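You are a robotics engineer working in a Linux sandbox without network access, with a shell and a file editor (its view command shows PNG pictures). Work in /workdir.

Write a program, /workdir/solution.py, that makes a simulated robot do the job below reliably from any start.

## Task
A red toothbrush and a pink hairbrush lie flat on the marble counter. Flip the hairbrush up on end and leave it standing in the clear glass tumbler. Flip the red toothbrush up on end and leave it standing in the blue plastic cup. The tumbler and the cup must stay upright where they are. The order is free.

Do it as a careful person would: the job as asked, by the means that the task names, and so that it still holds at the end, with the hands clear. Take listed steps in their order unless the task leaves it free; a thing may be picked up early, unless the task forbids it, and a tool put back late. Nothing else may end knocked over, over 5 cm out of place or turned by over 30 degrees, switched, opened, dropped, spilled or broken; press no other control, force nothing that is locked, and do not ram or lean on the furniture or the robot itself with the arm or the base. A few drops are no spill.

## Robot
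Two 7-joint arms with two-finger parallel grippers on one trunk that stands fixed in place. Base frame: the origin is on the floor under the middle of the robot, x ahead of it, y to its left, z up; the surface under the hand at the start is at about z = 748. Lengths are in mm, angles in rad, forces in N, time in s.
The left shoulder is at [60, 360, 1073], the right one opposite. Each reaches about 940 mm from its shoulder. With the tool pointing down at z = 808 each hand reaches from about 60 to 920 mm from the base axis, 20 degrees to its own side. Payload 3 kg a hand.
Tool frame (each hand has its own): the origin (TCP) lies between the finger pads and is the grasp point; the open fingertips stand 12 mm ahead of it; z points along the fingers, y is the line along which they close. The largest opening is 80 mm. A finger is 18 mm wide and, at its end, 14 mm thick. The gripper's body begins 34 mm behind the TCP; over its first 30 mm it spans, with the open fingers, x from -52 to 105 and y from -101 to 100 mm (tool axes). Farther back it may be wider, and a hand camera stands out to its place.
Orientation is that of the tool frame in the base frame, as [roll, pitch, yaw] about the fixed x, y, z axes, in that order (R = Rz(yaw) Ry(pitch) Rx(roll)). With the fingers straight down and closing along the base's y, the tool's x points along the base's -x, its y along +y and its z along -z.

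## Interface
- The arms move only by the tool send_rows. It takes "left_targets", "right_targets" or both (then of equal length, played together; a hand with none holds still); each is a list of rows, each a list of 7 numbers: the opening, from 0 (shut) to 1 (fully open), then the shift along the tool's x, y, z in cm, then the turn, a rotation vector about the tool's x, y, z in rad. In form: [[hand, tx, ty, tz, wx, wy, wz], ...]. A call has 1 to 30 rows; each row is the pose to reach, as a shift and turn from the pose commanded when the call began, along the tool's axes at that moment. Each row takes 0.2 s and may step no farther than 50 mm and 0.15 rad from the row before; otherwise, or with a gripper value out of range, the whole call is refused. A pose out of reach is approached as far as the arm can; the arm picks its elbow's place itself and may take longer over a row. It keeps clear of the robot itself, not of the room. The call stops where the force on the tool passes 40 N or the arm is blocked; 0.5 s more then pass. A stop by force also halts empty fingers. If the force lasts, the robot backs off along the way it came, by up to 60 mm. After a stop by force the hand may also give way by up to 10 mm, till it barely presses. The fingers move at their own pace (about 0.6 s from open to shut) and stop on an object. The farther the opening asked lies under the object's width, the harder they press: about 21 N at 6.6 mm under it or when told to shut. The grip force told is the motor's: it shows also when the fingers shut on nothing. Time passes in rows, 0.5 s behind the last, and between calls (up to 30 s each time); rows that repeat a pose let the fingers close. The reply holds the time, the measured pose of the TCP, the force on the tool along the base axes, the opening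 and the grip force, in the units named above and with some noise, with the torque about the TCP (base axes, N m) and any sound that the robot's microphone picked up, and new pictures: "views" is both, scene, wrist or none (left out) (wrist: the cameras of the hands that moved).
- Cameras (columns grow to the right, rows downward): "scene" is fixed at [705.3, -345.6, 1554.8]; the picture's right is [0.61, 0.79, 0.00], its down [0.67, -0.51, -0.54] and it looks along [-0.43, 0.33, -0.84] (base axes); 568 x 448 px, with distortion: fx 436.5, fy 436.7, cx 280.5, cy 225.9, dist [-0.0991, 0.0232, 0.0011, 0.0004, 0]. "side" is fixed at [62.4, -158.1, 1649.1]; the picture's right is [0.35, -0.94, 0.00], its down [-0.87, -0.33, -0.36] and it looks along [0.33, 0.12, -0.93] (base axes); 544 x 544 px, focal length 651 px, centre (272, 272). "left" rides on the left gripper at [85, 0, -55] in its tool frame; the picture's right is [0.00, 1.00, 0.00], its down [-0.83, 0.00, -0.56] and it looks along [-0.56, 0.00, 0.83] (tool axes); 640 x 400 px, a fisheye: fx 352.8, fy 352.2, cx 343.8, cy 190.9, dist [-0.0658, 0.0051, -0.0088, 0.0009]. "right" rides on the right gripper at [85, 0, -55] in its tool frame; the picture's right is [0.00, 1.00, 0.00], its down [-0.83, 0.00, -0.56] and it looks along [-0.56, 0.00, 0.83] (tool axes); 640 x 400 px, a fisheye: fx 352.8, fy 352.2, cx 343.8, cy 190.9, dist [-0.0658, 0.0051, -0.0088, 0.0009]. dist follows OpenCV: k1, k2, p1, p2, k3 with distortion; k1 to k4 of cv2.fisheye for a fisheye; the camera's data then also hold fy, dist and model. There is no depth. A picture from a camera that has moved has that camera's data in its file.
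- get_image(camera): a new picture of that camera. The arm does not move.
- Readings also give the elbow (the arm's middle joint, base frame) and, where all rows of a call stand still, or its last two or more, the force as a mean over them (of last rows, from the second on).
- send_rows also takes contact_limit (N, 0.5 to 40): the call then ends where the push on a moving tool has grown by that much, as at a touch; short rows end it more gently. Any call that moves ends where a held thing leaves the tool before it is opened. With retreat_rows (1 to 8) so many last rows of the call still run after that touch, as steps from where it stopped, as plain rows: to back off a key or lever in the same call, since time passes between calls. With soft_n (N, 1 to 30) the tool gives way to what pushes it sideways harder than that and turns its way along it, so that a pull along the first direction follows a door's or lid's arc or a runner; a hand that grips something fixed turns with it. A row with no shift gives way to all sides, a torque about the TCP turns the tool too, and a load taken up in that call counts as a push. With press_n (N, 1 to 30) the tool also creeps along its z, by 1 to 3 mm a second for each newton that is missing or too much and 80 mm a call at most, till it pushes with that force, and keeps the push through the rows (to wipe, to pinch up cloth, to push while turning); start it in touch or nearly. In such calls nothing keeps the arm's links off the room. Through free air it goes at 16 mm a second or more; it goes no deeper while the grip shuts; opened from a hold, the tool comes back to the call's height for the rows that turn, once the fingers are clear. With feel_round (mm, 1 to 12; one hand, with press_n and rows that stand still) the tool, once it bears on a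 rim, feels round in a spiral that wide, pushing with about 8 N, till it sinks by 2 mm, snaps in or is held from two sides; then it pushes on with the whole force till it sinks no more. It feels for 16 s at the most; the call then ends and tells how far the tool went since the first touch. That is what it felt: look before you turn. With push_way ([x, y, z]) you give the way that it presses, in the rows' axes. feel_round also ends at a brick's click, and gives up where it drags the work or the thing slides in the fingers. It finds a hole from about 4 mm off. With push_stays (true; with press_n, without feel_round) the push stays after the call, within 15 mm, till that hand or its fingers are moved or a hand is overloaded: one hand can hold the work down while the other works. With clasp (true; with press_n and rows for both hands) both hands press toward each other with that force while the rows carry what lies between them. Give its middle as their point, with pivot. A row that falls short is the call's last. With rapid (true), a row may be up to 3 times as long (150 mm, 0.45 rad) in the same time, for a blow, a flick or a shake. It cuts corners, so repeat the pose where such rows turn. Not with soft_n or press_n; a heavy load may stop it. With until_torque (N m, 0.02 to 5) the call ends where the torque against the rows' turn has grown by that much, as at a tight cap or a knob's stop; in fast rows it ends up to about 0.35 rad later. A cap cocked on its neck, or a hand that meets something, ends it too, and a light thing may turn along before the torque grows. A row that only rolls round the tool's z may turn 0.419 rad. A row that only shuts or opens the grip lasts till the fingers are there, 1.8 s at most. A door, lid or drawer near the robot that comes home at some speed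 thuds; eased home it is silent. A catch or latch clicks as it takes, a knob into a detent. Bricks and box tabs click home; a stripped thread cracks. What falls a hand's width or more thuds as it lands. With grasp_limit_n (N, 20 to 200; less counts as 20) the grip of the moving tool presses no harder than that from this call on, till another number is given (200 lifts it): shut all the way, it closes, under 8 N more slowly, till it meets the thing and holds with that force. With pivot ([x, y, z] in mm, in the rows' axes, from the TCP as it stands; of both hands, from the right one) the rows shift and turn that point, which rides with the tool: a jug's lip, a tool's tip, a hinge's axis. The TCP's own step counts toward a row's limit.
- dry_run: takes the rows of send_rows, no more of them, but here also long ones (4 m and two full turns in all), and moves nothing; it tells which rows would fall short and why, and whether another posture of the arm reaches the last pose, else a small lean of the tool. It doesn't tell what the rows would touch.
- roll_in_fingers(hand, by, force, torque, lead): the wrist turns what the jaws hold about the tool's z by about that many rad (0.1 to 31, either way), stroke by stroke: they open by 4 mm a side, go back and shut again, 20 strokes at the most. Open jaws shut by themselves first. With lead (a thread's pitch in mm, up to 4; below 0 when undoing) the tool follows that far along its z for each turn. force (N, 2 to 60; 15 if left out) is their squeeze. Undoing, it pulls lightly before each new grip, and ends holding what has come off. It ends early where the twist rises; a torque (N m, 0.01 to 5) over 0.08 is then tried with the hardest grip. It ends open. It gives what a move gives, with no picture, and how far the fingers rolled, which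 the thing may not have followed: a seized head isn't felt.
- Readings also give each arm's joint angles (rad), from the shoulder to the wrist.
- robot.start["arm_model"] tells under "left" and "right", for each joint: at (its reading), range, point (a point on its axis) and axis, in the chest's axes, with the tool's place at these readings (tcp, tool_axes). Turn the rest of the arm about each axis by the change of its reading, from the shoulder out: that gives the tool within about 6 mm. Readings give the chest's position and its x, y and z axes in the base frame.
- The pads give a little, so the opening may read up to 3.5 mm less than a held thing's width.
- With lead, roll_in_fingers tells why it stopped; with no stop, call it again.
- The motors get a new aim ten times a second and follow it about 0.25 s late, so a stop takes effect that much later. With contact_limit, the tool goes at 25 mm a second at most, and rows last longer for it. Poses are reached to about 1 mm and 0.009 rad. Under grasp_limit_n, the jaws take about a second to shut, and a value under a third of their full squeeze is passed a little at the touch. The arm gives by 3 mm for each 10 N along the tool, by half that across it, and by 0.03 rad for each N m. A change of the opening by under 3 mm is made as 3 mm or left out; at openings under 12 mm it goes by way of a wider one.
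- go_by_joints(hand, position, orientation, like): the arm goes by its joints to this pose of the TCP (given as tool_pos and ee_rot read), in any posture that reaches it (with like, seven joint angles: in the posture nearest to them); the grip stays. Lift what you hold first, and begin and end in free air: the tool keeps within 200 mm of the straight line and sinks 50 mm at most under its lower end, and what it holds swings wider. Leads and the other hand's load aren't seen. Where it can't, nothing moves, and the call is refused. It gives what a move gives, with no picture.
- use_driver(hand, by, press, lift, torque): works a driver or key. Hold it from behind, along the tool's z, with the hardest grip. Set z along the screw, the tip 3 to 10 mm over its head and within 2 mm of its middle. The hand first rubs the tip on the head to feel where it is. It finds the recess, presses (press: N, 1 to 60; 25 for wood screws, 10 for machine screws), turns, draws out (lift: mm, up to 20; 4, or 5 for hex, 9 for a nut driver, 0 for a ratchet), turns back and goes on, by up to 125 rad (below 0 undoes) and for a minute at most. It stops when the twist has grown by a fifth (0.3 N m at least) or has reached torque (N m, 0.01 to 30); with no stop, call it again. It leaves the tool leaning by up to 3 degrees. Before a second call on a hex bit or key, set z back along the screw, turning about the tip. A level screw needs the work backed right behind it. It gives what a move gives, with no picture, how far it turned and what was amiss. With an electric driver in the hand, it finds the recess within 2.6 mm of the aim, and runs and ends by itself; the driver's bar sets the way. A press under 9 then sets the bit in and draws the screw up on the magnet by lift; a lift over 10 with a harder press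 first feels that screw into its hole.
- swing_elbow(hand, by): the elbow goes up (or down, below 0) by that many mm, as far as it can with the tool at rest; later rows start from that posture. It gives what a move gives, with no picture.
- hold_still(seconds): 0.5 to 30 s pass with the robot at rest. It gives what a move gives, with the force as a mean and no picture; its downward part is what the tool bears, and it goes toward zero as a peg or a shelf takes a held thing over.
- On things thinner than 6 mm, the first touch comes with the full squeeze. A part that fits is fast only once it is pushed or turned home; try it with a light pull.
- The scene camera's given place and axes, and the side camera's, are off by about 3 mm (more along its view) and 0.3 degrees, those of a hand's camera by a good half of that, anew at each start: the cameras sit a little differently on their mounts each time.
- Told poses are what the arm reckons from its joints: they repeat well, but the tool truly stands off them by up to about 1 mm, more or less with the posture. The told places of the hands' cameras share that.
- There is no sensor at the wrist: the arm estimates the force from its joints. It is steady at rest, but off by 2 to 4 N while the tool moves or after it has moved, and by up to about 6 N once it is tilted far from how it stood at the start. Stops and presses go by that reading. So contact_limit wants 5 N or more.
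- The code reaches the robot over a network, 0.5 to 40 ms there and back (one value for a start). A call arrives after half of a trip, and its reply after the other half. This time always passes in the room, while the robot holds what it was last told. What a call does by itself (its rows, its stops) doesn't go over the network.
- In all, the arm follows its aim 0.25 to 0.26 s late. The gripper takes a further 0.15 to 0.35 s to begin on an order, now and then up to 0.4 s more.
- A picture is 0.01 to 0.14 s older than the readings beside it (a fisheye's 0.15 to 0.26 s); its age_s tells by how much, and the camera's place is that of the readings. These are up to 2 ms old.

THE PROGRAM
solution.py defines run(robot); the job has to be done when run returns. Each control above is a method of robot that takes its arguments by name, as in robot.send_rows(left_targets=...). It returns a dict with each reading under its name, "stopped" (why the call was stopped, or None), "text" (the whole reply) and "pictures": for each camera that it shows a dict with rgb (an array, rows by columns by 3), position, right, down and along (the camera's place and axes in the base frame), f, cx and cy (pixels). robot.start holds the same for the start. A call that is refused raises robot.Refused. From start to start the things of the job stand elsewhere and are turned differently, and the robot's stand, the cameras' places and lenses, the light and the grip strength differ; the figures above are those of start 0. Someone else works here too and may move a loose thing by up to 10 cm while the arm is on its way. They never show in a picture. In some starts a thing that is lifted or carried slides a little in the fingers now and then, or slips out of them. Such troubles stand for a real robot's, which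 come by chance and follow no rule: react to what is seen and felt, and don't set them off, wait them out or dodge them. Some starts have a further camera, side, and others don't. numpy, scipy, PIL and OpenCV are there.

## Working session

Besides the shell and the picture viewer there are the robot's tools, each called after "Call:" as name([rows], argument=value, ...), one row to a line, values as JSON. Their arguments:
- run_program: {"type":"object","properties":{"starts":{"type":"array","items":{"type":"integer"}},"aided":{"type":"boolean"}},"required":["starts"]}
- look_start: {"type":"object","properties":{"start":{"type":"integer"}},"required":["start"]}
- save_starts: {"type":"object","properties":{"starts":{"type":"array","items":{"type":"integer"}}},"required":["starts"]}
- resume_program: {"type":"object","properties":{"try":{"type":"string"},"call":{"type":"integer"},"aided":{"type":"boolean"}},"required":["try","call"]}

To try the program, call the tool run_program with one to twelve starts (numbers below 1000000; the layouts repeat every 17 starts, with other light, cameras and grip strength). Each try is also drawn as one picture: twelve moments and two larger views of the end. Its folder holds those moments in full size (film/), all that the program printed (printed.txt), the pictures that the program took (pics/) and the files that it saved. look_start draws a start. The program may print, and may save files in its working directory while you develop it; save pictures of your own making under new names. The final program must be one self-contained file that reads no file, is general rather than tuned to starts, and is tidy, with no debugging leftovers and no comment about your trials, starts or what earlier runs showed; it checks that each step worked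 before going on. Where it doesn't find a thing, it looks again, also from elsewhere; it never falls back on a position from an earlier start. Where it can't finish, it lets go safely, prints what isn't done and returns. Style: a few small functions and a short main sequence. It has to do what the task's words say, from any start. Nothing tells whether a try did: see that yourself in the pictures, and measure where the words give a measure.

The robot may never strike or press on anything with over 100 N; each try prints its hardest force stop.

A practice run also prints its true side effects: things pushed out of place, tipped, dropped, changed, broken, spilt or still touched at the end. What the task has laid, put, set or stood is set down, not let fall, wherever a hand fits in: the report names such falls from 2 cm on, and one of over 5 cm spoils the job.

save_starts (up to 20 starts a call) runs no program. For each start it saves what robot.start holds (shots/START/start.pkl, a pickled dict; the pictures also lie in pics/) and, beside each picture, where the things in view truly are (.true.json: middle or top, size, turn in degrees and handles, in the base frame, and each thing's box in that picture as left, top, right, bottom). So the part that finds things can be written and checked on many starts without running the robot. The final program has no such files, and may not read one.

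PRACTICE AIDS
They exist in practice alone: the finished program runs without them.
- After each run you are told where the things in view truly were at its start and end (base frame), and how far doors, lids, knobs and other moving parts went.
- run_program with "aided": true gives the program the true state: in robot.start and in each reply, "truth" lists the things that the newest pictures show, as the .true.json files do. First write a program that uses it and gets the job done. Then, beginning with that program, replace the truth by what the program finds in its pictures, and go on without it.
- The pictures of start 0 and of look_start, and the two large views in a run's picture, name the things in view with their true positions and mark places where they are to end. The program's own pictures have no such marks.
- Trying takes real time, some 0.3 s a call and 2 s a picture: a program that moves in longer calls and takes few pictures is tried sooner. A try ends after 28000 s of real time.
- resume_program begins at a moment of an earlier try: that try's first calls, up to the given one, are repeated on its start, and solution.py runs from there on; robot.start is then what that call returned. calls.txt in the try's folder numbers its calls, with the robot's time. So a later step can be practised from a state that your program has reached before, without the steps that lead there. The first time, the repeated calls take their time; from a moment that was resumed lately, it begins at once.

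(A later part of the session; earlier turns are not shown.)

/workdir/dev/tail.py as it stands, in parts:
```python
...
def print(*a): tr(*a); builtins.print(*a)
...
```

```bash
cd /workdir && sed -n 830,1240p solution.py
```

```text
    cameras = frame(targets.mean(0) + distance[:, None] * out, roll[:, None] * heading(turn + np.pi / 2), -out)
    hidden = np.array([np.mean(first_hit(origin, targets, screens) < np.linalg.norm(targets - origin, axis=1))
                       for origin in cameras[:, :3, 3]])
    flaws = 6 * hidden + 2.5 * (1 - np.abs(out @ side)) + distance / 200
    tools, hand = cameras @ np.linalg.inv(CAMERA), hand_balls(FULL_OPENING)
    found = sorted(ways(arm, room, tools[:, None], hand, PARKED, SEEDS[::5]), key=lambda way: way[0] + flaws[way[1]])
    postures = [track[0] for _, row, track in found if hidden[row] < 0.6]
    return next((posture for posture in postures[:10] if find_route(arm, room, start, posture, hand)), None)


def grasp_pose(brush, lying, station, tilt, side):
    """The tool across a lying brush, leaning toward its head; side 1 has the camera on that side."""
    along, _, _, tips = level_frame(lying, station)[:3].T
    tilt = np.radians(tilt) - np.arcsin(lying[2, 0])
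    z = -np.sin(tilt) * along - np.cos(tilt) * UP
    tips[2] = max(COUNTER - sunk(lying) + brush.tip_gap + 9 * abs(np.sin(tilt)), tips[2] - 6)
    return frame(tips - 12 * z, side * (np.cos(tilt) * along - np.sin(tilt) * UP), z)


def grasp_ways(arm, room, brush, lying, stations):
    """Open ways to and down onto the brush as (cost, grasp pose, postures), one a grasp, the best first."""
    choices = list(product(enumerate(stations), enumerate(brush.tilts), (1, -1)))
    grasps = np.array([grasp_pose(brush, lying, station, tilt, side) for (_, station), (_, tilt), side in choices])
    descents = np.stack([raised(grasps, share * (HOVER + sunk(lying))) for share in (1, 0.5, 0.25, 0)], 1)
    best, hand = {}, hand_balls(brush.opening)
    for cost, row, track in ways(arm, room, descents, hand, PARKED):
        (i, _), (j, _), side = choices[row]
        repeats = sum(np.abs((tried - grasps[row])[:3] * (100, 100, 100, 1)).max() < 12 for tried in arm.tried)
        best.setdefault(row, (cost + 0.4 * (i + j) + 0.8 * (side < 0) + 3 * repeats, grasps[row], track))
    return (way for way in sorted(best.values(), key=lambda way: way[0])
            if find_route(arm, room, PARKED, way[2][0], hand, tries=10))


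def entry_poses(brush, cup_pose, toward, hold):
    """The brush's poses on its way from over the cup to where it is let go, leaning away from the hand."""
    lean, depth = np.radians(brush.lean), brush.cup.height - brush.cup.floor
    return np.stack([standing_pose(brush, cup_pose, toward, lean * share, heel, height) for share, heel, height in (
        (0.3, 0.0, depth + 35), (0.4, 0.3 * brush.heel, depth / 2), (0.7, 0.8 * brush.heel, brush.spare + 8),
        (1.0, brush.heel, brush.spare))], -3) @ rolled(np.arctan2(-hold[2, 1], -hold[2, 2]))


def exit_poses(tool):
    back = tool @ motion((0, 0, -55))
    return np.stack([back, raised(back @ motion((0, 0, -25)), 90)], -3)


def plan_entry(arm, places, brush, hold, start, others):
    """The best way to stand a held brush in its cup: (cost, goal, carry route, postures), or None."""
    room, around = Room(places, [brush], others), Room(places, [brush, brush.cup])
    hand = hand_balls(brush.opening)
    loaded = np.vstack([hand, placed(hold, brush.balls)])
    entries = entry_poses(brush, places[brush.cup], np.arange(0, 2 * np.pi, np.pi / 10), hold)
    spare = around.gap(placed(entries, brush.balls)).min(1)
    entries, spare = entries[spare > 15], spare[spare > 15]
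    tools = entries @ np.linalg.inv(hold)
    found = ways(arm, room, np.concatenate([tools, exit_poses(tools[:, -1])], 1), hand, start) if len(tools) else []
    found = sorted(((cost + max(0, 90 - spare[row]) / 25, row, track) for cost, row, track in found),
                   key=lambda way: way[0])
    best = None
    for cost, row, track in found[:8]:
        route = None if best and best[0] < cost + 0.5 else find_route(arm, room, start, track[0], loaded)
        if route:
            postures = passed([start, *route])
            middles = ends(brush, arm.tool_poses(postures) @ hold).mean(1)
            cost += 0.5 * len(route) + 0.02 * len(postures) + 0.25 * ramp(inland(places, middles), 50, -20).sum()
            if best is None or cost < best[0]:
                best = cost, entries[row, -1], route, np.vstack([postures, track])
    return best


def plan_standing(rig, places, brush, tries=4):
    """The best plan, with either arm, to take a lying brush straight to its cup, or None."""
    plans, lying = [], places[brush]
    if sunk(lying):
        return None
    for hand, arm in rig.arms.items():
        others, count = rig.body(OTHER[hand], ALOFT, pad=ARM_GAP), 0
        for cost, grasp, track in grasp_ways(arm, Room(places, [brush], others), brush, lying, brush.stations(lying)):
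            if count >= tries or any(plan.cost < cost + 1 for plan in plans):
                break
            hold = np.linalg.inv(grasp) @ squared(lying)
            entry = plan_entry(arm, places, brush, hold, track[0], others)
            count += 1 if entry else 0.4
            if entry:
                more, goal, route, sweep = entry
                sweep = np.vstack([track, sweep])
                plans.append(Plan(brush, hand, grasp, hold, track[0], goal, cost + more, sweep, route))
    return min(plans, key=lambda plan: plan.cost, default=None)


def free_spots(places, brush):
    """Nearby poses on the bare counter to which a lying brush can be moved without touching anything."""
    lying, room = raised(places[brush], sunk(places[brush])), Room(places, [brush])
    middle = motion(ends(brush, lying).mean(0))
    ashore = (-1.8 * BASIN_RADII[0] if sunk(places[brush]) else 0, 0, 0)
    reach = (-130, -80, -40, 0, 40, 80, 130)
    steps = np.array([step for step in product(reach, reach, (0, -0.5, 0.5, -1.0, 1.0)) if any(step)])
    poses = middle @ motion(steps * (1, 1, 0) + ashore, np.outer(steps[:, 2], UP)) @ np.linalg.inv(middle) @ lying
    spots = carried(poses, brush.balls[:, :3])
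    off_cloth = (spots - places.get(CLOTH, lying)[:3, 3])[..., :2] * (-1, 1) - (15, CLOTH_SIZE + 15)
    bare = ((inland(places, spots) > 20) & (off_cloth.max(-1) > 0)).all(1)
    gaps = np.array([room.gap(placed(raised(blend(lying, poses, share), 10), brush.balls))
                     for share in np.linspace(0, 1, 5)])
    return poses[bare & (gaps[1:].min(0) > np.minimum(10, gaps[0] - 1))]


def handy_spots(rig, places, brush):
    """The free spots where an arm can take the brush, the handiest and nearest first."""
    poses, room = free_spots(places, brush), Room(places, [brush])
    effort, station = np.full(len(poses), np.inf), brush.stations(places[brush])[0]
    for arm, side in product(rig.arms.values(), (1, -1) if len(poses) else ()):
        grasps = np.array([grasp_pose(brush, pose, station, brush.tilts[0], side) for pose in poses])
        descents = np.stack([raised(grasps, HOVER), grasps], 1)
        for cost, row, _ in ways(arm, room, descents, hand_balls(brush.opening), PARKED, SEEDS[6:12]):
            effort[row] = min(effort[row], cost + (side < 0) + apart(brush, poses[row], places[brush]) / 80)
    return poses[np.argsort(effort)[:np.isfinite(effort).sum()]]


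def shift_poses(grasp, target):
    """The tool's poses from a grasp, low over the counter, to setting the brush down and rising."""
    lift = HOVER / 2 if sunk(grasp) else 12
    return np.stack([raised(blend(raised(grasp, sunk(grasp)), target, share), height) for share, height in (
        (0, lift), (0.33, lift), (0.67, lift), (1, lift), (1, 0), (1, HOVER / 3), (1, HOVER))], -3)


def plan_shift(rig, places, brush):
    """A plan to lay a brush a little aside, or out of the basin, where it can be taken to its cup; or None."""
    lying, hand_shape, options = places[brush], hand_balls(brush.opening), []
    for hand, arm in rig.arms.items():
        room = Room(places, [brush], rig.body(OTHER[hand], ALOFT, pad=ARM_GAP))
        found = grasp_ways(arm, room, brush, lying, brush.handles + brush.stations(lying))
        options += [(*way, hand, room) for way in islice(found, 6)]
    options.sort(key=lambda option: option[0])
    for goal in handy_spots(rig, places, brush)[:40] if options else ():
        for cost, grasp, track, hand, room in options:
            hold = np.linalg.inv(grasp) @ squared(lying)
            poses = shift_poses(grasp, squared(goal) @ np.linalg.inv(hold))
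            onward, more = follow(rig.arms[hand], room, track[-1:], poses[None], hand_shape)
            if np.isfinite(more[0]):
                if plan_standing(rig, {**places, brush: goal}, brush, tries=1):
                    return Plan(brush, hand, grasp, hold, track[0], goal, cost + more[0], np.vstack([track, onward[0]]))
                break
    return None


# ---------------------------------------------------------------- the job

ROUNDS = 24
FIXED_CAMERAS = ("scene", "side")
LOOKOUTS = [(400, -200), (400, 200), (650, -350), (650, 100), (450, 550), (250, 0)]


def look(rig, cameras):
    """New views from those of the cameras that there are."""
    screens = np.vstack([MAST] + [rig.body(hand) for hand in OTHER])
    return [View(rig.robot.get_image(camera=camera)["pictures"][camera], screens)
            for camera in cameras if camera in rig.robot.start["pictures"]]


def travel(rig, places, hand, posture, without=(), load=NOTHING):
    """Bring an arm to a posture, clear of the things and of the other arm."""
    room = Room(places, without, rig.body(OTHER[hand], pad=ARM_GAP - 5))
    shape = np.vstack([hand_balls(rig.width(hand)), load])
    route = find_route(rig.arms[hand], room, rig.posture(hand), posture, shape, tries=40)
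    if route is None:
        raise Setback(f"no free way was found for the {hand} arm")
    rig.swing(hand, route)


def park(rig, places):
    """Raise both arms to their own sides, where their cameras overlook the counter."""
    for hand in ("left", "right", "left"):
        try:
            travel(rig, places, hand, PARKED)
        except Setback:
            travel(rig, places, OTHER[hand], ALOFT)
            travel(rig, places, hand, PARKED)
    for hand in OTHER:
        if rig.opening[hand] < FULL_OPENING:
            rig.grip(hand, FULL_OPENING)


def peer(rig, places, spot):
    """A view of a spot on the counter from the nearer hand, if it can get one."""
    hand = "left" if spot[1] > 0 else "right"
    room = Room(places, extra=rig.body(OTHER[hand], pad=ARM_GAP))
    posture = plan_look(rig.arms[hand], room, PARKED, np.array([[*spot[:2], COUNTER + 50]]))
    if posture is None:
        return []
    travel(rig, places, hand, posture)
    views = look(rig, (hand,))
    park(rig, places)
    return views


def survey(rig, places):
    """Find all things anew, with closer looks at doubtful ones and then all over; returns those not found."""
    park(rig, places)
    views = look(rig, (*OTHER, *FIXED_CAMERAS))
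    if CLOTH not in places:
        locate_cloth(views, places)
    sightings = {thing: locate(views, places, thing) for thing in CUPS + BRUSHES}
    missing = [thing for thing, sighting in sightings.items() if not sighting.sure]
    for spot in [ends(thing, sightings[thing].pose).mean(0) for thing in missing] + LOOKOUTS:
        if missing:
            views += peer(rig, places, spot)
            missing = [thing for thing in missing if not locate(views, places, thing).sure]
    return missing


def post_watcher(rig, places, plan):
    """Set the idle arm's camera where it will see the brush go into its cup."""
    hand, brush = OTHER[plan.hand], plan.brush
    hover = entry_poses(brush, places[brush.cup], plan.toward, plan.hold)[0]
    targets = np.vstack([carried(hover, np.outer(np.linspace(0, 180, 6), (1, 0, 0))),
                         carried(places[brush.cup], ring(brush.cup.rim, brush.cup.height, 35)[:, :3])])
    room = Room(places, extra=thinned(rig.body(plan.hand, plan.sweep, pad=ARM_GAP + 10)))
    screens = np.vstack([rig.body(plan.hand, plan.carry[-1]), screens_of(places, brush.cup)])
    posture = plan_look(rig.arms[hand], room, ALOFT, targets, screens, heading(plan.toward + np.pi / 2))
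    if posture is not None:
        travel(rig, places, hand, posture)


def aim(rig, places, plan, least):
    """Look from the hand, or in glare from elsewhere, and correct a grasp that is off by at least so much."""
    brush = plan.brush
    for cameras in ((plan.hand,), (OTHER[plan.hand], *FIXED_CAMERAS)):
        sighting = settle(look(rig, cameras), brush, places[brush], screens_of(places, brush))
        if sighting.match > 0.2:
            break
    error = apart(brush, sighting.pose, places[brush])
    if sighting.match < 0.2 or error > 20:
        raise Setback(f"the {brush.name} no longer lies where it did")
    if sighting.match > GOOD_MATCH[brush] and error > least:
        places[brush], plan.grasp = sighting.pose, squared(sighting.pose) @ np.linalg.inv(plan.hold)


def descend(rig, plan, height):
    """Go gently to a height over the grasp; a touch at the very end, or on the basin's floor, is eased off."""
    goal = raised(plan.grasp, height)
    if not rig.slide(plan.hand, goal, step=8, contact_limit=10):
        if np.linalg.norm(step_between(rig.pose(plan.hand), goal)[0]) > (25 if sunk(goal) else 4):
            raise Setback(f"the way down to the {plan.brush.name} was blocked")
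        rig.slide(plan.hand, raised(rig.pose(plan.hand), 1))


def pick(rig, places, plan):
    """Come down on the brush, looking at it twice on the way, and grip it."""
    hand, brush = plan.hand, plan.brush
    for least in (0, 11):
        aim(rig, places, plan, least)
        descend(rig, plan, brush.clearance)
    descend(rig, plan, 0)
    rig.grip(hand, 0)
    width = 2 * np.abs(plan.hold[1, 1:3]) @ brush.half_size(np.linalg.inv(plan.hold)[0, 3])
    if not rig.holds(hand) or abs(rig.width(hand) - width) > 4 + 0.1 * width:
        rig.grip(hand, brush.opening)
        raise Setback(f"the fingers missed the {brush.name}")


def carry(rig, plan, pose, **options):
    """Move the held brush straight to a tool pose; tell how far short its handle's end stopped."""
    rig.slide(plan.hand, pose, **options)
    if not rig.holds(plan.hand):
        raise Setback(f"the {plan.brush.name} slipped out of the fingers")
    return np.linalg.norm(step_between(rig.pose(plan.hand) @ plan.hold, pose @ plan.hold)[0])


def watch(rig, places, plan, least):
    """Look where the cup stands, and correct the hold where the brush has slid by at least so much."""
    brush, tool = plan.brush, rig.pose(plan.hand)
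    near, around = look(rig, (plan.hand,)), look(rig, (OTHER[plan.hand], *FIXED_CAMERAS))
    places[brush] = tool @ plan.hold
    if not locate(around, places, brush.cup).sure:
        raise Setback(f"the {brush.cup.name} could not be made out")
    held = find_held(near + around, brush, tool, plan.hold, screens_of(places, brush))
    if not held.sure:
        raise Setback(f"the {brush.name} could not be made out in the fingers")
    if apart(brush, held.pose, places[brush]) > least:
        places[brush], plan.hold = held.pose, np.linalg.inv(tool) @ held.pose


def insert(rig, places, plan):
    """Lower the held brush into its cup, looking twice on the way; tell whether it reached the bottom."""
    hand, brush = plan.hand, plan.brush
    shape = hand_balls(brush.opening) - (0, 0, 0, MIN_GAP - 1)
    for stage, least in ((0, 0), (2, 20)):
        watch(rig, places, plan, least)
        poses = entry_poses(brush, places[brush.cup], plan.toward, plan.hold)
        tools = poses @ np.linalg.inv(plan.hold)
        room = Room(places, [brush], rig.body(OTHER[hand]))
        _, cost = follow(rig.arms[hand], room, rig.posture(hand)[None], tools[None, stage:], shape)
        if np.isinf(cost[0]) or apart(brush, places[brush], poses[stage // 2]) > 30:
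            return False
        if any(carry(rig, plan, tool, contact_limit=8) > 10 for tool in tools[stage:stage + 2]):
            return False
    places[brush] = rig.pose(hand) @ plan.hold
    return True


def lift_clear(rig, plan):
    """Raise the held brush till its lower end is higher than the cups."""
    tool = rig.pose(plan.hand)
    lowest = ends(plan.brush, tool @ plan.hold)[:, 2].min()
    carry(rig, plan, raised(tool, max(COUNTER + BEAKER.height + 25 - lowest, 0)))


def stand(rig, places, plan):
    """Turn the held brush up on end and set it into its cup."""
    hand, brush = plan.hand, plan.brush
    carry(rig, plan, raised(plan.grasp, HOVER))
    for _ in range(4):
        rig.swing(hand, plan.carry)
        if insert(rig, places, plan):
            return
        lift_clear(rig, plan)
        others = rig.body(OTHER[hand], pad=ARM_GAP - 10)
        entry = plan_entry(rig.arms[hand], places, brush, plan.hold, rig.posture(hand), others)
        if entry is None:
            break
        _, plan.goal, plan.carry, _ = entry
    raise Setback(f"the {brush.name} did not go into the {brush.cup.name}")


def shift(rig, places, plan):
    """Lay the held brush down a little aside."""
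    poses = shift_poses(plan.grasp, squared(plan.goal) @ np.linalg.inv(plan.hold))
    for pose in poses[[0, 3]]:
        carry(rig, plan, pose)
    carry(rig, plan, poses[4], contact_limit=10, step=6)
    places[plan.brush] = plan.goal


def lay_back(rig, places, plan):
    """Lay the held brush down where it was taken from, or failing that under the hand."""
    try:
        lift_clear(rig, plan)
        travel(rig, places, plan.hand, plan.above, [plan.brush], placed(plan.hold, plan.brush.balls))
        target = plan.grasp
    except Setback:
        target = raised(rig.pose(plan.hand), plan.grasp[2, 3] - rig.pose(plan.hand)[2, 3])
    if rig.holds(plan.hand):
        rig.slide(plan.hand, target, contact_limit=10)


def let_go(rig, places, plan):
    """Open the fingers and draw the hand away."""
    hand, brush = plan.hand, plan.brush
    rig.grip(hand, brush.opening)
    tool, room = rig.pose(hand), Room(places, [brush], rig.body(OTHER[hand]))
    for poses in (exit_poses(tool), raised(tool, 100)[None], raised(tool, 50)[None]):
        _, cost = follow(rig.arms[hand], room, rig.posture(hand)[None], poses[None], hand_balls(brush.opening))
        if np.isfinite(cost[0]):
            for pose in poses:
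                rig.slide(hand, pose)
            return


def carry_out(rig, places, plan):
    """Pick a brush and put it; whatever happens, end with the hand empty."""
    rig.arms[plan.hand].tried.append(plan.grasp)
    rig.grip(plan.hand, plan.brush.opening)
    travel(rig, places, OTHER[plan.hand], ALOFT)
    travel(rig, places, plan.hand, plan.above)
    if plan.carry:
        post_watcher(rig, places, plan)
    try:
        pick(rig, places, plan)
        (stand if plan.carry else shift)(rig, places, plan)
    except Setback as setback:
        print(f"Setback: {setback}.")
        if rig.holds(plan.hand):
            lay_back(rig, places, plan)
    let_go(rig, places, plan)
    locate(look(rig, OTHER), places, plan.brush)


def next_plan(rig, places, missing):
    """A plan for a brush that still lies on the counter, or None."""
    lying = [brush for brush in BRUSHES
             if brush not in missing and brush.cup not in missing and not upright(places[brush])]
    for planner, brush in product((plan_standing, plan_shift), lying):
        plan = planner(rig, places, brush)
        if plan:
            return plan
    return None


def run(robot):
    rig, places, undone = Rig(robot), {}, BRUSHES
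    for remaining in range(ROUNDS, -1, -1):
        try:
            missing = survey(rig, places)
            undone = [b for b in BRUSHES if b in missing or b.cup in missing or not stands(places, b)]
            plan = next_plan(rig, places, missing) if remaining else None
            if plan is None:
                break
            carry_out(rig, places, plan)
        except Setback as setback:
            print(f"Setback: {setback}.")
    for brush in BRUSHES:
        print(f"Not done: the {brush.name} was not seen standing in the {brush.cup.name}." if brush in undone
              else f"Done: the {brush.name} stands in the {brush.cup.name}.")
```

```bash
cd /workdir && python - <<'E'
import ast,re,collections
src=open('solution.py').read()
t=ast.parse(src)
names=collections.Counter()
for n in ast.walk(t):
    if isinstance(n,ast.Name): names[n.id]+=1
    elif isinstance(n,ast.Attribute): names[n.attr]+=1
    elif isinstance(n,ast.keyword) and n.arg: pass
defs=[]
for n in ast.walk(t):
    if isinstance(n,(ast.FunctionDef,ast.ClassDef)): 
        if names[n.name]==0: print('unused def',n.name)
    if isinstance(n,ast.alias):
        nm=(n.asname or n.name)
        if names[nm]==0: print('unused import',nm)
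for k,v in names.items():
    if v==1 and k.isupper(): print('once',k)
# unused locals / args
for f in ast.walk(t):
    if isinstance(f,ast.FunctionDef):
        loads={n.id for n in ast.walk(f) if isinstance(n,ast.Name) and isinstance(n.ctx,ast.Load)}
        stores={n.id for n in ast.walk(f) if isinstance(n,ast.Name) and isinstance(n.ctx,ast.Store)}|{a.arg for a in f.args.args}
        u=stores-loads-{'_','self'}
        if u: print(f.name,u)
print(re.findall(r'open\(|import os|pickle|truth',src))
E
cp solution.py solution_v29.txt; rm -rf parts_v29; cp -r parts parts_v29
```

```text
unused def run
unused def __init__
unused def __init__
unused def __init__
unused def __init__
unused def __init__
unused def __call__
once MORPH_BLACKHAT
once MORPH_OPEN
once INTER_LINEAR
once BORDER_CONSTANT
once BORDER_REPLICATE
resting_guesses {'score'}
skin {'part'}
[]
```

Call:
run_program(starts=[212,213,214,215,216,217,218,219,220,221,222,223])

```text
start 212: the program ran to its end; ended at 147 s after 90 calls; force stops 0; side effects: none; picture: runs/037_start212/film.png
truly, at the start (base frame, mm): hairbrush middle [294.0, 583.0, 768.0], turned -104.0 degrees; tumbler top [425.0, 282.0, 760.0], turned -25.0 degrees; toothbrush middle [240.0, -190.0, 756.0], turned -87.0 degrees; beaker top [303.0, 165.0, 752.0], turned -159.0 degrees; plastic cup middle [303.0, 165.0, 798.0], turned -159.0 degrees; tumbler middle [425.0, 282.0, 794.0], turned -25.0 degrees; towel ring middle [156.0, 735.0, 604.0], turned to 0.0 degrees (shut 0.0, open 100.0)
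truly, at the end (base frame, mm): hairbrush middle [416.0, 254.0, 865.0], turned -106.0 degrees; tumbler top [425.0, 282.0, 760.0], turned -25.0 degrees; toothbrush middle [301.0, 183.0, 838.0], turned 89.0 degrees; beaker top [303.0, 165.0, 752.0], turned -159.0 degrees; socket switch middle [620.0, -535.0, 1147.0], turned to -7.0 degrees (shut -7.0, open 7.0); tumbler middle [425.0, 282.0, 794.0], turned -25.0 degrees
truly, parts that move: towel ring turns from 0 (shut) to 100 (open) degrees: 0 at the start, 0 to 0 on the way, 0 at the end; socket switch turns from -7 (shut) to 7 (open) degrees: -7 at the start, -7 to -7 on the way, -7 at the end; top vanity drawer slides from 0 (shut) to 575 (open) mm: 0 at the start, 0 to 0 on the way, 0 at the end; second vanity drawer slides from 0 (shut) to 575 (open) mm: 0 at the start, 0 to 0 on the way, 0 at the end; third vanity drawer slides from 0 (shut) to 575 (open) mm: 0 at the start, 0 to 0 on the way, 0 at the end; soap pump bottle pump slides from 0 (shut) to 13 (open) mm: -0 at the start, -0 to -0 on the way, -0 at the end
Done: the toothbrush stands in the plastic cup.
Done: the hairbrush stands in the tumbler.

start 213: the program ran to its end; ended at 204 s after 138 calls; force stops 0; side effects: none; picture: runs/037_start213/film.png
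truly, at the start (base frame, mm): hairbrush middle [336.0, 467.0, 768.0], turned -53.0 degrees; tumbler top [407.0, 118.0, 760.0], turned -132.0 degrees; toothbrush middle [294.0, -202.0, 756.0], turned -11.0 degrees; beaker top [260.0, -97.0, 752.0], turned 98.0 degrees; bar of soap middle [785.0, -150.0, 772.0], turned -81.0 degrees; lid middle [895.0, -135.0, 949.0], turned -80.0 degrees; soap dish middle [785.0, -150.0, 760.0], turned -85.0 degrees; soap pump bottle pump middle [897.0, -11.0, 906.0], slid to -0.0 (shut 0.0, open 13.0); mouthwash bottle middle [895.0, -135.0, 854.0], turned -80.0 degrees; tumbler middle [407.0, 118.0, 794.0], turned -132.0 degrees; sponge middle [798.0, -287.0, 764.0]; blue cloth middle [609.0, -384.0, 749.0], its own corners [[462.0, -529.0, 749.0], [743.0, -531.0, 749.0], [751.0, -248.0, 749.0], [469.0, -245.0, 749.0]], 100% lying open; soap pump bottle middle [900.0, -20.0, 816.0], turned -75.0 degrees; toothbrush middle [875.0, -336.0, 846.0], turned 134.0 degrees; top vanity drawer middle [498.0, -233.0, 653.0], slid to 0.0 (shut 0.0, open 575.0); spray bottle trigger middle [833.0, -467.0, 973.0], turned to -0.0 degrees (shut 0.0, open 20.0)
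truly, at the end (base frame, mm): hairbrush middle [397.0, 91.0, 865.0], turned -111.0 degrees; tumbler top [407.0, 118.0, 760.0], turned -132.0 degrees; toothbrush middle [261.0, -115.0, 838.0], turned -87.0 degrees; beaker top [260.0, -97.0, 752.0], turned 98.0 degrees; socket switch middle [620.0, -535.0, 1147.0], turned to -7.0 degrees (shut -7.0, open 7.0)
truly, parts that move: soap pump bottle pump slides from 0 (shut) to 13 (open) mm: -0 at the start, -0 to -0 on the way, -0 at the end; top vanity drawer slides from 0 (shut) to 575 (open) mm: 0 at the start, 0 to 0 on the way, 0 at the end; spray bottle trigger turns from 0 (shut) to 20 (open) degrees: -0 at the start, -0 to -0 on the way, -0 at the end; socket switch turns from -7 (shut) to 7 (open) degrees: -7 at the start, -7 to -7 on the way, -7 at the end; second vanity drawer slides from 0 (shut) to 575 (open) mm: 0 at the start, 0 to 0 on the way, 0 at the end; third vanity drawer slides from 0 (shut) to 575 (open) mm: 0 at the start, 0 to 0 on the way, 0 at the end; towel ring turns from 0 (shut) to 100 (open) degrees: 0 at the start, 0 to 0 on the way, 0 at the end
Setback: the hairbrush slipped out of the fingers.
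Setback: the hairbrush slipped out of the fingers.
Done: the toothbrush stands in the plastic cup.
Done: the hairbrush stands in the tumbler.

start 214: the program ran to its end; ended at 138 s after 90 calls; force stops 0; side effects: none; picture: runs/037_start214/film.png
truly, at the start (base frame, mm): hairbrush middle [448.0, 256.0, 768.0], turned -142.0 degrees; tumbler top [434.0, 67.0, 760.0], turned -93.0 degrees; toothbrush middle [378.0, -313.0, 756.0], turned -127.0 degrees; beaker top [432.0, -158.0, 752.0], turned -72.0 degrees; plastic cup middle [432.0, -158.0, 798.0], turned -72.0 degrees; tumbler middle [434.0, 67.0, 794.0], turned -93.0 degrees; top vanity drawer middle [598.0, -333.0, 653.0], slid to 0.0 (shut 0.0, open 575.0)
truly, at the end (base frame, mm): hairbrush middle [407.0, 76.0, 865.0], turned 162.0 degrees; tumbler top [434.0, 67.0, 760.0], turned -93.0 degrees; toothbrush middle [417.0, -168.0, 838.0], turned -138.0 degrees; beaker top [432.0, -158.0, 752.0], turned -72.0 degrees
truly, parts that move: top vanity drawer slides from 0 (shut) to 575 (open) mm: 0 at the start, 0 to 0 on the way, 0 at the end; second vanity drawer slides from 0 (shut) to 575 (open) mm: 0 at the start, 0 to 0 on the way, 0 at the end; spray bottle trigger turns from 0 (shut) to 20 (open) degrees: -0 at the start, -0 to -0 on the way, -0 at the end; third vanity drawer slides from 0 (shut) to 575 (open) mm: 0 at the start, 0 to 0 on the way, 0 at the end; tap lever turns from 0 (shut) to 40 (open) degrees: -0 at the start, -0 to -0 on the way, -0 at the end; tap temperature dial turns from 0 (shut) to 90 (open) degrees: 0 at the start, 0 to 0 on the way, 0 at the end
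Done: the toothbrush stands in the plastic cup.
Done: the hairbrush stands in the tumbler.

start 215: the program ran to its end; ended at 167 s after 111 calls; force stops 0; side effects: none; picture: runs/037_start215/film.png
truly, at the start (base frame, mm): hairbrush middle [419.0, 270.0, 768.0], turned 11.0 degrees; tumbler top [257.0, 113.0, 760.0], turned 102.0 degrees; toothbrush middle [353.0, -69.0, 756.0], turned -26.0 degrees; beaker top [357.0, -189.0, 752.0], turned -120.0 degrees; plastic cup middle [357.0, -189.0, 798.0], turned -120.0 degrees; blue cloth middle [609.0, -384.0, 749.0], its own corners [[462.0, -529.0, 749.0], [743.0, -531.0, 749.0], [751.0, -248.0, 749.0], [469.0, -245.0, 749.0]], 100% lying open; bar of soap middle [785.0, -150.0, 772.0], turned -81.0 degrees; top vanity drawer middle [498.0, -233.0, 653.0], slid to 0.0 (shut 0.0, open 575.0); soap dish middle [785.0, -150.0, 760.0], turned -85.0 degrees; sponge middle [798.0, -287.0, 764.0]; lid middle [895.0, -135.0, 949.0], turned -80.0 degrees; toothbrush middle [875.0, -336.0, 846.0], turned 134.0 degrees; tap lever middle [848.0, 547.0, 844.0], turned to -0.0 degrees (shut 0.0, open 40.0); mouthwash bottle middle [895.0, -135.0, 854.0], turned -80.0 degrees; tap temperature dial middle [867.0, 546.0, 836.0], turned to 0.0 degrees (shut 0.0, open 90.0); soap pump bottle pump middle [897.0, -11.0, 906.0], slid to -0.0 (shut 0.0, open 13.0)
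truly, at the end (base frame, mm): hairbrush middle [286.0, 112.0, 865.0], turned -2.0 degrees; tumbler top [257.0, 113.0, 760.0], turned 102.0 degrees; toothbrush middle [365.0, -211.0, 844.0], turned -72.0 degrees; beaker top [357.0, -189.0, 752.0], turned -120.0 degrees; socket switch middle [620.0, -535.0, 1147.0], turned to -7.0 degrees (shut -7.0, open 7.0)
truly, parts that move: top vanity drawer slides from 0 (shut) to 575 (open) mm: 0 at the start, 0 to 0 on the way, 0 at the end; tap lever turns from 0 (shut) to 40 (open) degrees: -0 at the start, -0 to -0 on the way, -0 at the end; tap temperature dial turns from 0 (shut) to 90 (open) degrees: 0 at the start, 0 to 0 on the way, 0 at the end; soap pump bottle pump slides from 0 (shut) to 13 (open) mm: -0 at the start, -0 to -0 on the way, -0 at the end; socket switch turns from -7 (shut) to 7 (open) degrees: -7 at the start, -7 to -7 on the way, -7 at the end; pop-up drain stopper slides from 0 (shut) to 10 (open) mm: -0 at the start, -0 to -0 on the way, -0 at the end; second vanity drawer slides from 0 (shut) to 575 (open) mm: 0 at the start, 0 to 0 on the way, 0 at the end; third vanity drawer slides from 0 (shut) to 575 (open) mm: 0 at the start, 0 to 0 on the way, 0 at the end
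Done: the toothbrush stands in the plastic cup.
Done: the hairbrush stands in the tumbler.

start 216: the program ran to its end; ended at 257 s after 166 calls; force stops 0; side effects: none; picture: runs/037_start216/film.png
truly, at the start (base frame, mm): hairbrush middle [424.0, 408.0, 768.0], turned 133.0 degrees; tumbler top [515.0, -13.0, 760.0], turned 147.0 degrees; toothbrush middle [404.0, -307.0, 756.0], turned -104.0 degrees; beaker top [494.0, -187.0, 752.0], turned -164.0 degrees; plastic cup middle [494.0, -187.0, 798.0], turned -164.0 degrees; blue cloth middle [659.0, -384.0, 749.0], its own corners [[512.0, -529.0, 749.0], [793.0, -531.0, 749.0], [801.0, -248.0, 749.0], [519.0, -245.0, 749.0]], 100% lying open; tumbler middle [515.0, -13.0, 794.0], turned 147.0 degrees; top vanity drawer middle [548.0, -233.0, 653.0], slid to 0.0 (shut 0.0, open 575.0); soap pump bottle pump middle [947.0, -11.0, 906.0], slid to -0.0 (shut 0.0, open 13.0); spray bottle trigger middle [883.0, -467.0, 973.0], turned to -0.0 degrees (shut 0.0, open 20.0); tap lever middle [898.0, 547.0, 844.0], turned to -0.0 degrees (shut 0.0, open 40.0); sponge middle [848.0, -287.0, 764.0]; bar of soap middle [835.0, -150.0, 772.0], turned -81.0 degrees
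truly, at the end (base frame, mm): hairbrush middle [506.0, -41.0, 865.0], turned -103.0 degrees; tumbler top [515.0, -13.0, 760.0], turned 147.0 degrees; toothbrush middle [493.0, -169.0, 838.0], turned 93.0 degrees; beaker top [494.0, -188.0, 752.0], turned -164.0 degrees
truly, parts that move: top vanity drawer slides from 0 (shut) to 575 (open) mm: 0 at the start, 0 to 0 on the way, 0 at the end; soap pump bottle pump slides from 0 (shut) to 13 (open) mm: -0 at the start, -0 to -0 on the way, -0 at the end; spray bottle trigger turns from 0 (shut) to 20 (open) degrees: -0 at the start, -0 to -0 on the way, -0 at the end; tap lever turns from 0 (shut) to 40 (open) degrees: -0 at the start, -0 to -0 on the way, -0 at the end; second vanity drawer slides from 0 (shut) to 575 (open) mm: 0 at the start, 0 to 0 on the way, 0 at the end; third vanity drawer slides from 0 (shut) to 575 (open) mm: 0 at the start, 0 to 0 on the way, 0 at the end; socket switch turns from -7 (shut) to 7 (open) degrees: -7 at the start, -7 to -7 on the way, -7 at the end; towel ring turns from 0 (shut) to 100 (open) degrees: 0 at the start, 0 to 0 on the way, 0 at the end
Setback: the toothbrush slipped out of the fingers.
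Setback: the toothbrush slipped out of the fingers.
Setback: the toothbrush slipped out of the fingers.
Done: the toothbrush stands in the plastic cup.
Done: the hairbrush stands in the tumbler.

start 217: the program ran to its end; ended at 136 s after 90 calls; force stops 0; side effects: none; picture: runs/037_start217/film.png
truly, at the start (base frame, mm): hairbrush middle [499.0, 354.0, 768.0], turned 34.0 degrees; tumbler top [539.0, 95.0, 760.0], turned -2.0 degrees; toothbrush middle [445.0, -309.0, 756.0], turned -55.0 degrees; beaker top [408.0, -47.0, 752.0], turned 97.0 degrees; plastic cup middle [408.0, -47.0, 798.0], turned 97.0 degrees; tumbler middle [539.0, 95.0, 794.0], turned -2.0 degrees; top vanity drawer middle [598.0, -233.0, 653.0], slid to 0.0 (shut 0.0, open 575.0); blue cloth middle [709.0, -384.0, 749.0], its own corners [[562.0, -529.0, 749.0], [843.0, -531.0, 749.0], [851.0, -248.0, 749.0], [569.0, -245.0, 749.0]], 100% lying open; bar of soap middle [885.0, -150.0, 772.0], turned -81.0 degrees; soap dish middle [885.0, -150.0, 760.0], turned -85.0 degrees
truly, at the end (base frame, mm): hairbrush middle [561.0, 114.0, 865.0], turned 40.0 degrees; tumbler top [539.0, 95.0, 760.0], turned -2.0 degrees; toothbrush middle [425.0, -55.0, 838.0], turned -23.0 degrees; beaker top [408.0, -47.0, 752.0], turned 97.0 degrees; socket switch middle [720.0, -535.0, 1147.0], turned to -7.0 degrees (shut -7.0, open 7.0)
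truly, parts that move: top vanity drawer slides from 0 (shut) to 575 (open) mm: 0 at the start, 0 to 0 on the way, 0 at the end; socket switch turns from -7 (shut) to 7 (open) degrees: -7 at the start, -7 to -7 on the way, -7 at the end; second vanity drawer slides from 0 (shut) to 575 (open) mm: 0 at the start, 0 to 0 on the way, 0 at the end; third vanity drawer slides from 0 (shut) to 575 (open) mm: 0 at the start, 0 to 0 on the way, 0 at the end; pop-up drain stopper slides from 0 (shut) to 10 (open) mm: -0 at the start, -0 to -0 on the way, -0 at the end; tap lever turns from 0 (shut) to 40 (open) degrees: -0 at the start, -0 to -0 on the way, -0 at the end; soap pump bottle pump slides from 0 (shut) to 13 (open) mm: -0 at the start, -0 to -0 on the way, -0 at the end; spray bottle trigger turns from 0 (shut) to 20 (open) degrees: -0 at the start, -0 to -0 on the way, -0 at the end
Done: the toothbrush stands in the plastic cup.
Done: the hairbrush stands in the tumbler.

start 218: the program ran to its end; ended at 183 s after 118 calls; force stops 0; side effects: none; picture: runs/037_start218/film.png
truly, at the start (base frame, mm): hairbrush middle [651.0, 369.0, 768.0], turned 89.0 degrees; tumbler top [721.0, -4.0, 760.0], turned 168.0 degrees; toothbrush middle [525.0, -64.0, 756.0], turned 13.0 degrees; beaker top [648.0, -250.0, 752.0], turned -173.0 degrees; plastic cup middle [648.0, -250.0, 798.0], turned -173.0 degrees; tumbler middle [721.0, -4.0, 794.0], turned 168.0 degrees; blue cloth middle [859.0, -434.0, 749.0], its own corners [[712.0, -579.0, 749.0], [993.0, -581.0, 749.0], [1001.0, -298.0, 749.0], [719.0, -295.0, 749.0]], 100% lying open
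truly, at the end (base frame, mm): hairbrush middle [744.0, 13.0, 865.0], turned 37.0 degrees; tumbler top [721.0, -5.0, 760.0], turned 168.0 degrees; toothbrush middle [664.0, -242.0, 838.0], turned 20.0 degrees; beaker top [648.0, -250.0, 752.0], turned -173.0 degrees
truly, parts that move: top vanity drawer slides from 0 (shut) to 575 (open) mm: 0 at the start, 0 to 0 on the way, 0 at the end; towel ring turns from 0 (shut) to 100 (open) degrees: 0 at the start, 0 to 0 on the way, 0 at the end; spray bottle trigger turns from 0 (shut) to 20 (open) degrees: -0 at the start, -0 to -0 on the way, -0 at the end; pop-up drain stopper slides from 0 (shut) to 10 (open) mm: -0 at the start, -0 to -0 on the way, -0 at the end; tap lever turns from 0 (shut) to 40 (open) degrees: -0 at the start, -0 to -0 on the way, -0 at the end; tap temperature dial turns from 0 (shut) to 90 (open) degrees: 0 at the start, 0 to 0 on the way, 0 at the end; soap pump bottle pump slides from 0 (shut) to 13 (open) mm: -0 at the start, -0 to -0 on the way, -0 at the end
Setback: the hairbrush no longer lies where it did.
Done: the toothbrush stands in the plastic cup.
Done: the hairbrush stands in the tumbler.

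start 219: the program ran to its end; ended at 124 s after 87 calls; force stops 0; side effects: none; picture: runs/037_start219/film.png
truly, at the start (base frame, mm): hairbrush middle [522.0, 292.0, 768.0], turned 114.0 degrees; tumbler top [508.0, -31.0, 760.0], turned 160.0 degrees; toothbrush middle [583.0, -193.0, 756.0], turned 34.0 degrees; beaker top [608.0, -333.0, 752.0], turned 173.0 degrees; plastic cup middle [608.0, -333.0, 798.0], turned 173.0 degrees; tumbler middle [508.0, -31.0, 794.0], turned 160.0 degrees
truly, at the end (base frame, mm): hairbrush middle [535.0, -20.0, 865.0], turned 18.0 degrees; tumbler top [508.0, -31.0, 760.0], turned 160.0 degrees; toothbrush middle [625.0, -339.0, 838.0], turned -13.0 degrees; beaker top [607.0, -333.0, 752.0], turned 173.0 degrees
truly, parts that move: top vanity drawer slides from 0 (shut) to 575 (open) mm: 0 at the start, 0 to 0 on the way, 0 at the end; second vanity drawer slides from 0 (shut) to 575 (open) mm: 0 at the start, 0 to 0 on the way, 0 at the end; third vanity drawer slides from 0 (shut) to 575 (open) mm: 0 at the start, 0 to 0 on the way, 0 at the end; socket switch turns from -7 (shut) to 7 (open) degrees: -7 at the start, -7 to -7 on the way, -7 at the end; towel ring turns from 0 (shut) to 100 (open) degrees: 0 at the start, 0 to 0 on the way, 0 at the end
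Done: the toothbrush stands in the plastic cup.
Done: the hairbrush stands in the tumbler.

start 220: the program ran to its end; ended at 122 s after 87 calls; force stops 0; side effects: none; picture: runs/037_start220/film.png
truly, at the start (base frame, mm): hairbrush middle [574.0, 280.0, 768.0], turned 88.0 degrees; tumbler top [440.0, -10.0, 760.0], turned -158.0 degrees; toothbrush middle [472.0, -399.0, 756.0], turned -58.0 degrees; beaker top [625.0, 0.0, 752.0], turned 147.0 degrees; plastic cup middle [625.0, 0.0, 798.0], turned 147.0 degrees; blue cloth middle [809.0, -384.0, 749.0], its own corners [[662.0, -529.0, 749.0], [943.0, -531.0, 749.0], [951.0, -248.0, 749.0], [670.0, -245.0, 749.0]], 100% lying open; top vanity drawer middle [698.0, -233.0, 653.0], slid to 0.0 (shut 0.0, open 575.0); tumbler middle [440.0, -10.0, 794.0], turned -158.0 degrees
truly, at the end (base frame, mm): hairbrush middle [462.0, 8.0, 865.0], turned 40.0 degrees; tumbler top [440.0, -10.0, 760.0], turned -158.0 degrees; toothbrush middle [616.0, 16.0, 838.0], turned 129.0 degrees; beaker top [625.0, 0.0, 752.0], turned 146.0 degrees
truly, parts that move: top vanity drawer slides from 0 (shut) to 575 (open) mm: 0 at the start, 0 to 0 on the way, 0 at the end; socket switch turns from -7 (shut) to 7 (open) degrees: -7 at the start, -7 to -7 on the way, -7 at the end; second vanity drawer slides from 0 (shut) to 575 (open) mm: 0 at the start, 0 to 0 on the way, 0 at the end; third vanity drawer slides from 0 (shut) to 575 (open) mm: 0 at the start, 0 to 0 on the way, 0 at the end; pop-up drain stopper slides from 0 (shut) to 10 (open) mm: -0 at the start, -0 to -0 on the way, -0 at the end
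Done: the toothbrush stands in the plastic cup.
Done: the hairbrush stands in the tumbler.

start 221: the program ran to its end; ended at 164 s after 115 calls; force stops 0; side effects: none; picture: runs/037_start221/film.png
truly, at the start (base frame, mm): hairbrush middle [401.0, 42.0, 768.0], turned -18.0 degrees; tumbler top [442.0, -230.0, 760.0], turned -19.0 degrees; toothbrush middle [323.0, -176.0, 756.0], turned -66.0 degrees; beaker top [551.0, -220.0, 752.0], turned -90.0 degrees; tumbler middle [442.0, -230.0, 794.0], turned -19.0 degrees; plastic cup middle [551.0, -220.0, 798.0], turned -90.0 degrees; blue cloth middle [609.0, -434.0, 749.0], its own corners [[462.0, -579.0, 749.0], [743.0, -581.0, 749.0], [751.0, -298.0, 749.0], [469.0, -295.0, 749.0]], 100% lying open; top vanity drawer middle [498.0, -283.0, 653.0], slid to 0.0 (shut 0.0, open 575.0); soap pump bottle pump middle [897.0, -61.0, 906.0], slid to -0.0 (shut 0.0, open 13.0); lid middle [895.0, -185.0, 949.0], turned -80.0 degrees; bar of soap middle [785.0, -200.0, 772.0], turned -81.0 degrees; soap pump bottle middle [900.0, -70.0, 816.0], turned -75.0 degrees; sponge middle [798.0, -337.0, 764.0]; spray bottle trigger middle [833.0, -517.0, 973.0], turned to -0.0 degrees (shut 0.0, open 20.0)
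truly, at the end (base frame, mm): hairbrush middle [450.0, -258.0, 865.0], turned -74.0 degrees; tumbler top [442.0, -230.0, 760.0], turned -19.0 degrees; toothbrush middle [551.0, -238.0, 838.0], turned -87.0 degrees; beaker top [551.0, -220.0, 752.0], turned -90.0 degrees
truly, parts that move: top vanity drawer slides from 0 (shut) to 575 (open) mm: 0 at the start, 0 to 0 on the way, 0 at the end; soap pump bottle pump slides from 0 (shut) to 13 (open) mm: -0 at the start, -0 to -0 on the way, -0 at the end; spray bottle trigger turns from 0 (shut) to 20 (open) degrees: -0 at the start, -0 to -0 on the way, -0 at the end; second vanity drawer slides from 0 (shut) to 575 (open) mm: 0 at the start, 0 to 0 on the way, 0 at the end; socket switch turns from -7 (shut) to 7 (open) degrees: -7 at the start, -7 to -7 on the way, -7 at the end; third vanity drawer slides from 0 (shut) to 575 (open) mm: 0 at the start, 0 to 0 on the way, 0 at the end
Done: the toothbrush stands in the plastic cup.
Done: the hairbrush stands in the tumbler.

start 222: the program ran to its end; ended at 122 s after 85 calls; force stops 0; side effects: none; picture: runs/037_start222/film.png
truly, at the start (base frame, mm): hairbrush middle [342.0, 251.0, 768.0], turned -90.0 degrees; tumbler top [462.0, 90.0, 760.0], turned 136.0 degrees; toothbrush middle [266.0, 88.0, 756.0], turned -97.0 degrees; beaker top [377.0, -112.0, 752.0], turned -169.0 degrees; lid middle [895.0, -185.0, 949.0], turned -80.0 degrees; soap pump bottle pump middle [897.0, -60.0, 906.0], slid to -0.0 (shut 0.0, open 13.0); bar of soap middle [785.0, -200.0, 772.0], turned -81.0 degrees; soap dish middle [785.0, -200.0, 760.0], turned -85.0 degrees; mouthwash bottle middle [895.0, -185.0, 854.0], turned -80.0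 degrees; tumbler middle [462.0, 90.0, 794.0], turned 136.0 degrees; soap pump bottle middle [900.0, -70.0, 816.0], turned -75.0 degrees; sponge middle [798.0, -337.0, 764.0]; plastic cup middle [377.0, -112.0, 798.0], turned -169.0 degrees; toothbrush middle [875.0, -386.0, 846.0], turned 134.0 degrees; blue cloth middle [609.0, -434.0, 749.0], its own corners [[462.0, -579.0, 749.0], [743.0, -581.0, 749.0], [751.0, -298.0, 749.0], [470.0, -295.0, 749.0]], 100% lying open; spray bottle trigger middle [833.0, -517.0, 973.0], turned to -0.0 degrees (shut 0.0, open 20.0)
truly, at the end (base frame, mm): hairbrush middle [486.0, 75.0, 865.0], turned -34.0 degrees; tumbler top [462.0, 90.0, 760.0], turned 136.0 degrees; toothbrush middle [392.0, -122.0, 838.0], turned -36.0 degrees; beaker top [377.0, -112.0, 752.0], turned -169.0 degrees
truly, parts that move: soap pump bottle pump slides from 0 (shut) to 13 (open) mm: -0 at the start, -0 to -0 on the way, -0 at the end; spray bottle trigger turns from 0 (shut) to 20 (open) degrees: -0 at the start, -0 to -0 on the way, -0 at the end; top vanity drawer slides from 0 (shut) to 575 (open) mm: 0 at the start, 0 to 0 on the way, 0 at the end; socket switch turns from -7 (shut) to 7 (open) degrees: -7 at the start, -7 to -7 on the way, -7 at the end
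Done: the toothbrush stands in the plastic cup.
Done: the hairbrush stands in the tumbler.

start 223: the program ran to its end; ended at 160 s after 107 calls; force stops 0; side effects: none; picture: runs/037_start223/film.png
truly, at the start (base frame, mm): hairbrush middle [272.0, 180.0, 768.0], turned -111.0 degrees; tumbler top [474.0, 120.0, 760.0], turned -72.0 degrees; toothbrush middle [309.0, 1.0, 756.0], turned -174.0 degrees; beaker top [402.0, -215.0, 752.0], turned 29.0 degrees; plastic cup middle [402.0, -215.0, 798.0], turned 29.0 degrees; socket switch middle [620.0, -535.0, 1147.0], turned to -7.0 degrees (shut -7.0, open 7.0); tumbler middle [474.0, 120.0, 794.0], turned -72.0 degrees; lid middle [895.0, -135.0, 949.0], turned -80.0 degrees; blue cloth middle [609.0, -384.0, 749.0], its own corners [[462.0, -529.0, 749.0], [743.0, -531.0, 749.0], [751.0, -248.0, 749.0], [469.0, -245.0, 749.0]], 100% lying open; bar of soap middle [785.0, -150.0, 772.0], turned -81.0 degrees; soap dish middle [785.0, -150.0, 760.0], turned -85.0 degrees; spray bottle trigger middle [833.0, -467.0, 973.0], turned to -0.0 degrees (shut 0.0, open 20.0); sponge middle [798.0, -287.0, 764.0]; tap lever middle [848.0, 547.0, 844.0], turned to -0.0 degrees (shut 0.0, open 40.0); tap temperature dial middle [867.0, 546.0, 836.0], turned to 0.0 degrees (shut 0.0, open 90.0); toothbrush middle [875.0, -336.0, 846.0], turned 134.0 degrees
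truly, at the end (base frame, mm): hairbrush middle [501.0, 110.0, 865.0], turned -21.0 degrees; tumbler top [474.0, 120.0, 760.0], turned -72.0 degrees; toothbrush middle [387.0, -225.0, 838.0], turned -143.0 degrees; beaker top [402.0, -215.0, 752.0], turned 29.0 degrees; socket switch middle [620.0, -535.0, 1147.0], turned to -7.0 degrees (shut -7.0, open 7.0); plastic cup middle [402.0, -215.0, 798.0], turned 29.0 degrees
truly, parts that move: socket switch turns from -7 (shut) to 7 (open) degrees: -7 at the start, -7 to -7 on the way, -7 at the end; spray bottle trigger turns from 0 (shut) to 20 (open) degrees: -0 at the start, -0 to -0 on the way, -0 at the end; tap lever turns from 0 (shut) to 40 (open) degrees: -0 at the start, -0 to -0 on the way, -0 at the end; tap temperature dial turns from 0 (shut) to 90 (open) degrees: 0 at the start, 0 to 0 on the way, 0 at the end; top vanity drawer slides from 0 (shut) to 575 (open) mm: 0 at the start, 0 to 0 on the way, 0 at the end; soap pump bottle pump slides from 0 (shut) to 13 (open) mm: -0 at the start, -0 to -0 on the way, -0 at the end; second vanity drawer slides from 0 (shut) to 575 (open) mm: 0 at the start, 0 to 0 on the way, 0 at the end; third vanity drawer slides from 0 (shut) to 575 (open) mm: 0 at the start, 0 to 0 on the way, 0 at the end
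Setback: the toothbrush no longer lies where it did.
Done: the toothbrush stands in the plastic cup.
Done: the hairbrush stands in the tumbler.
```

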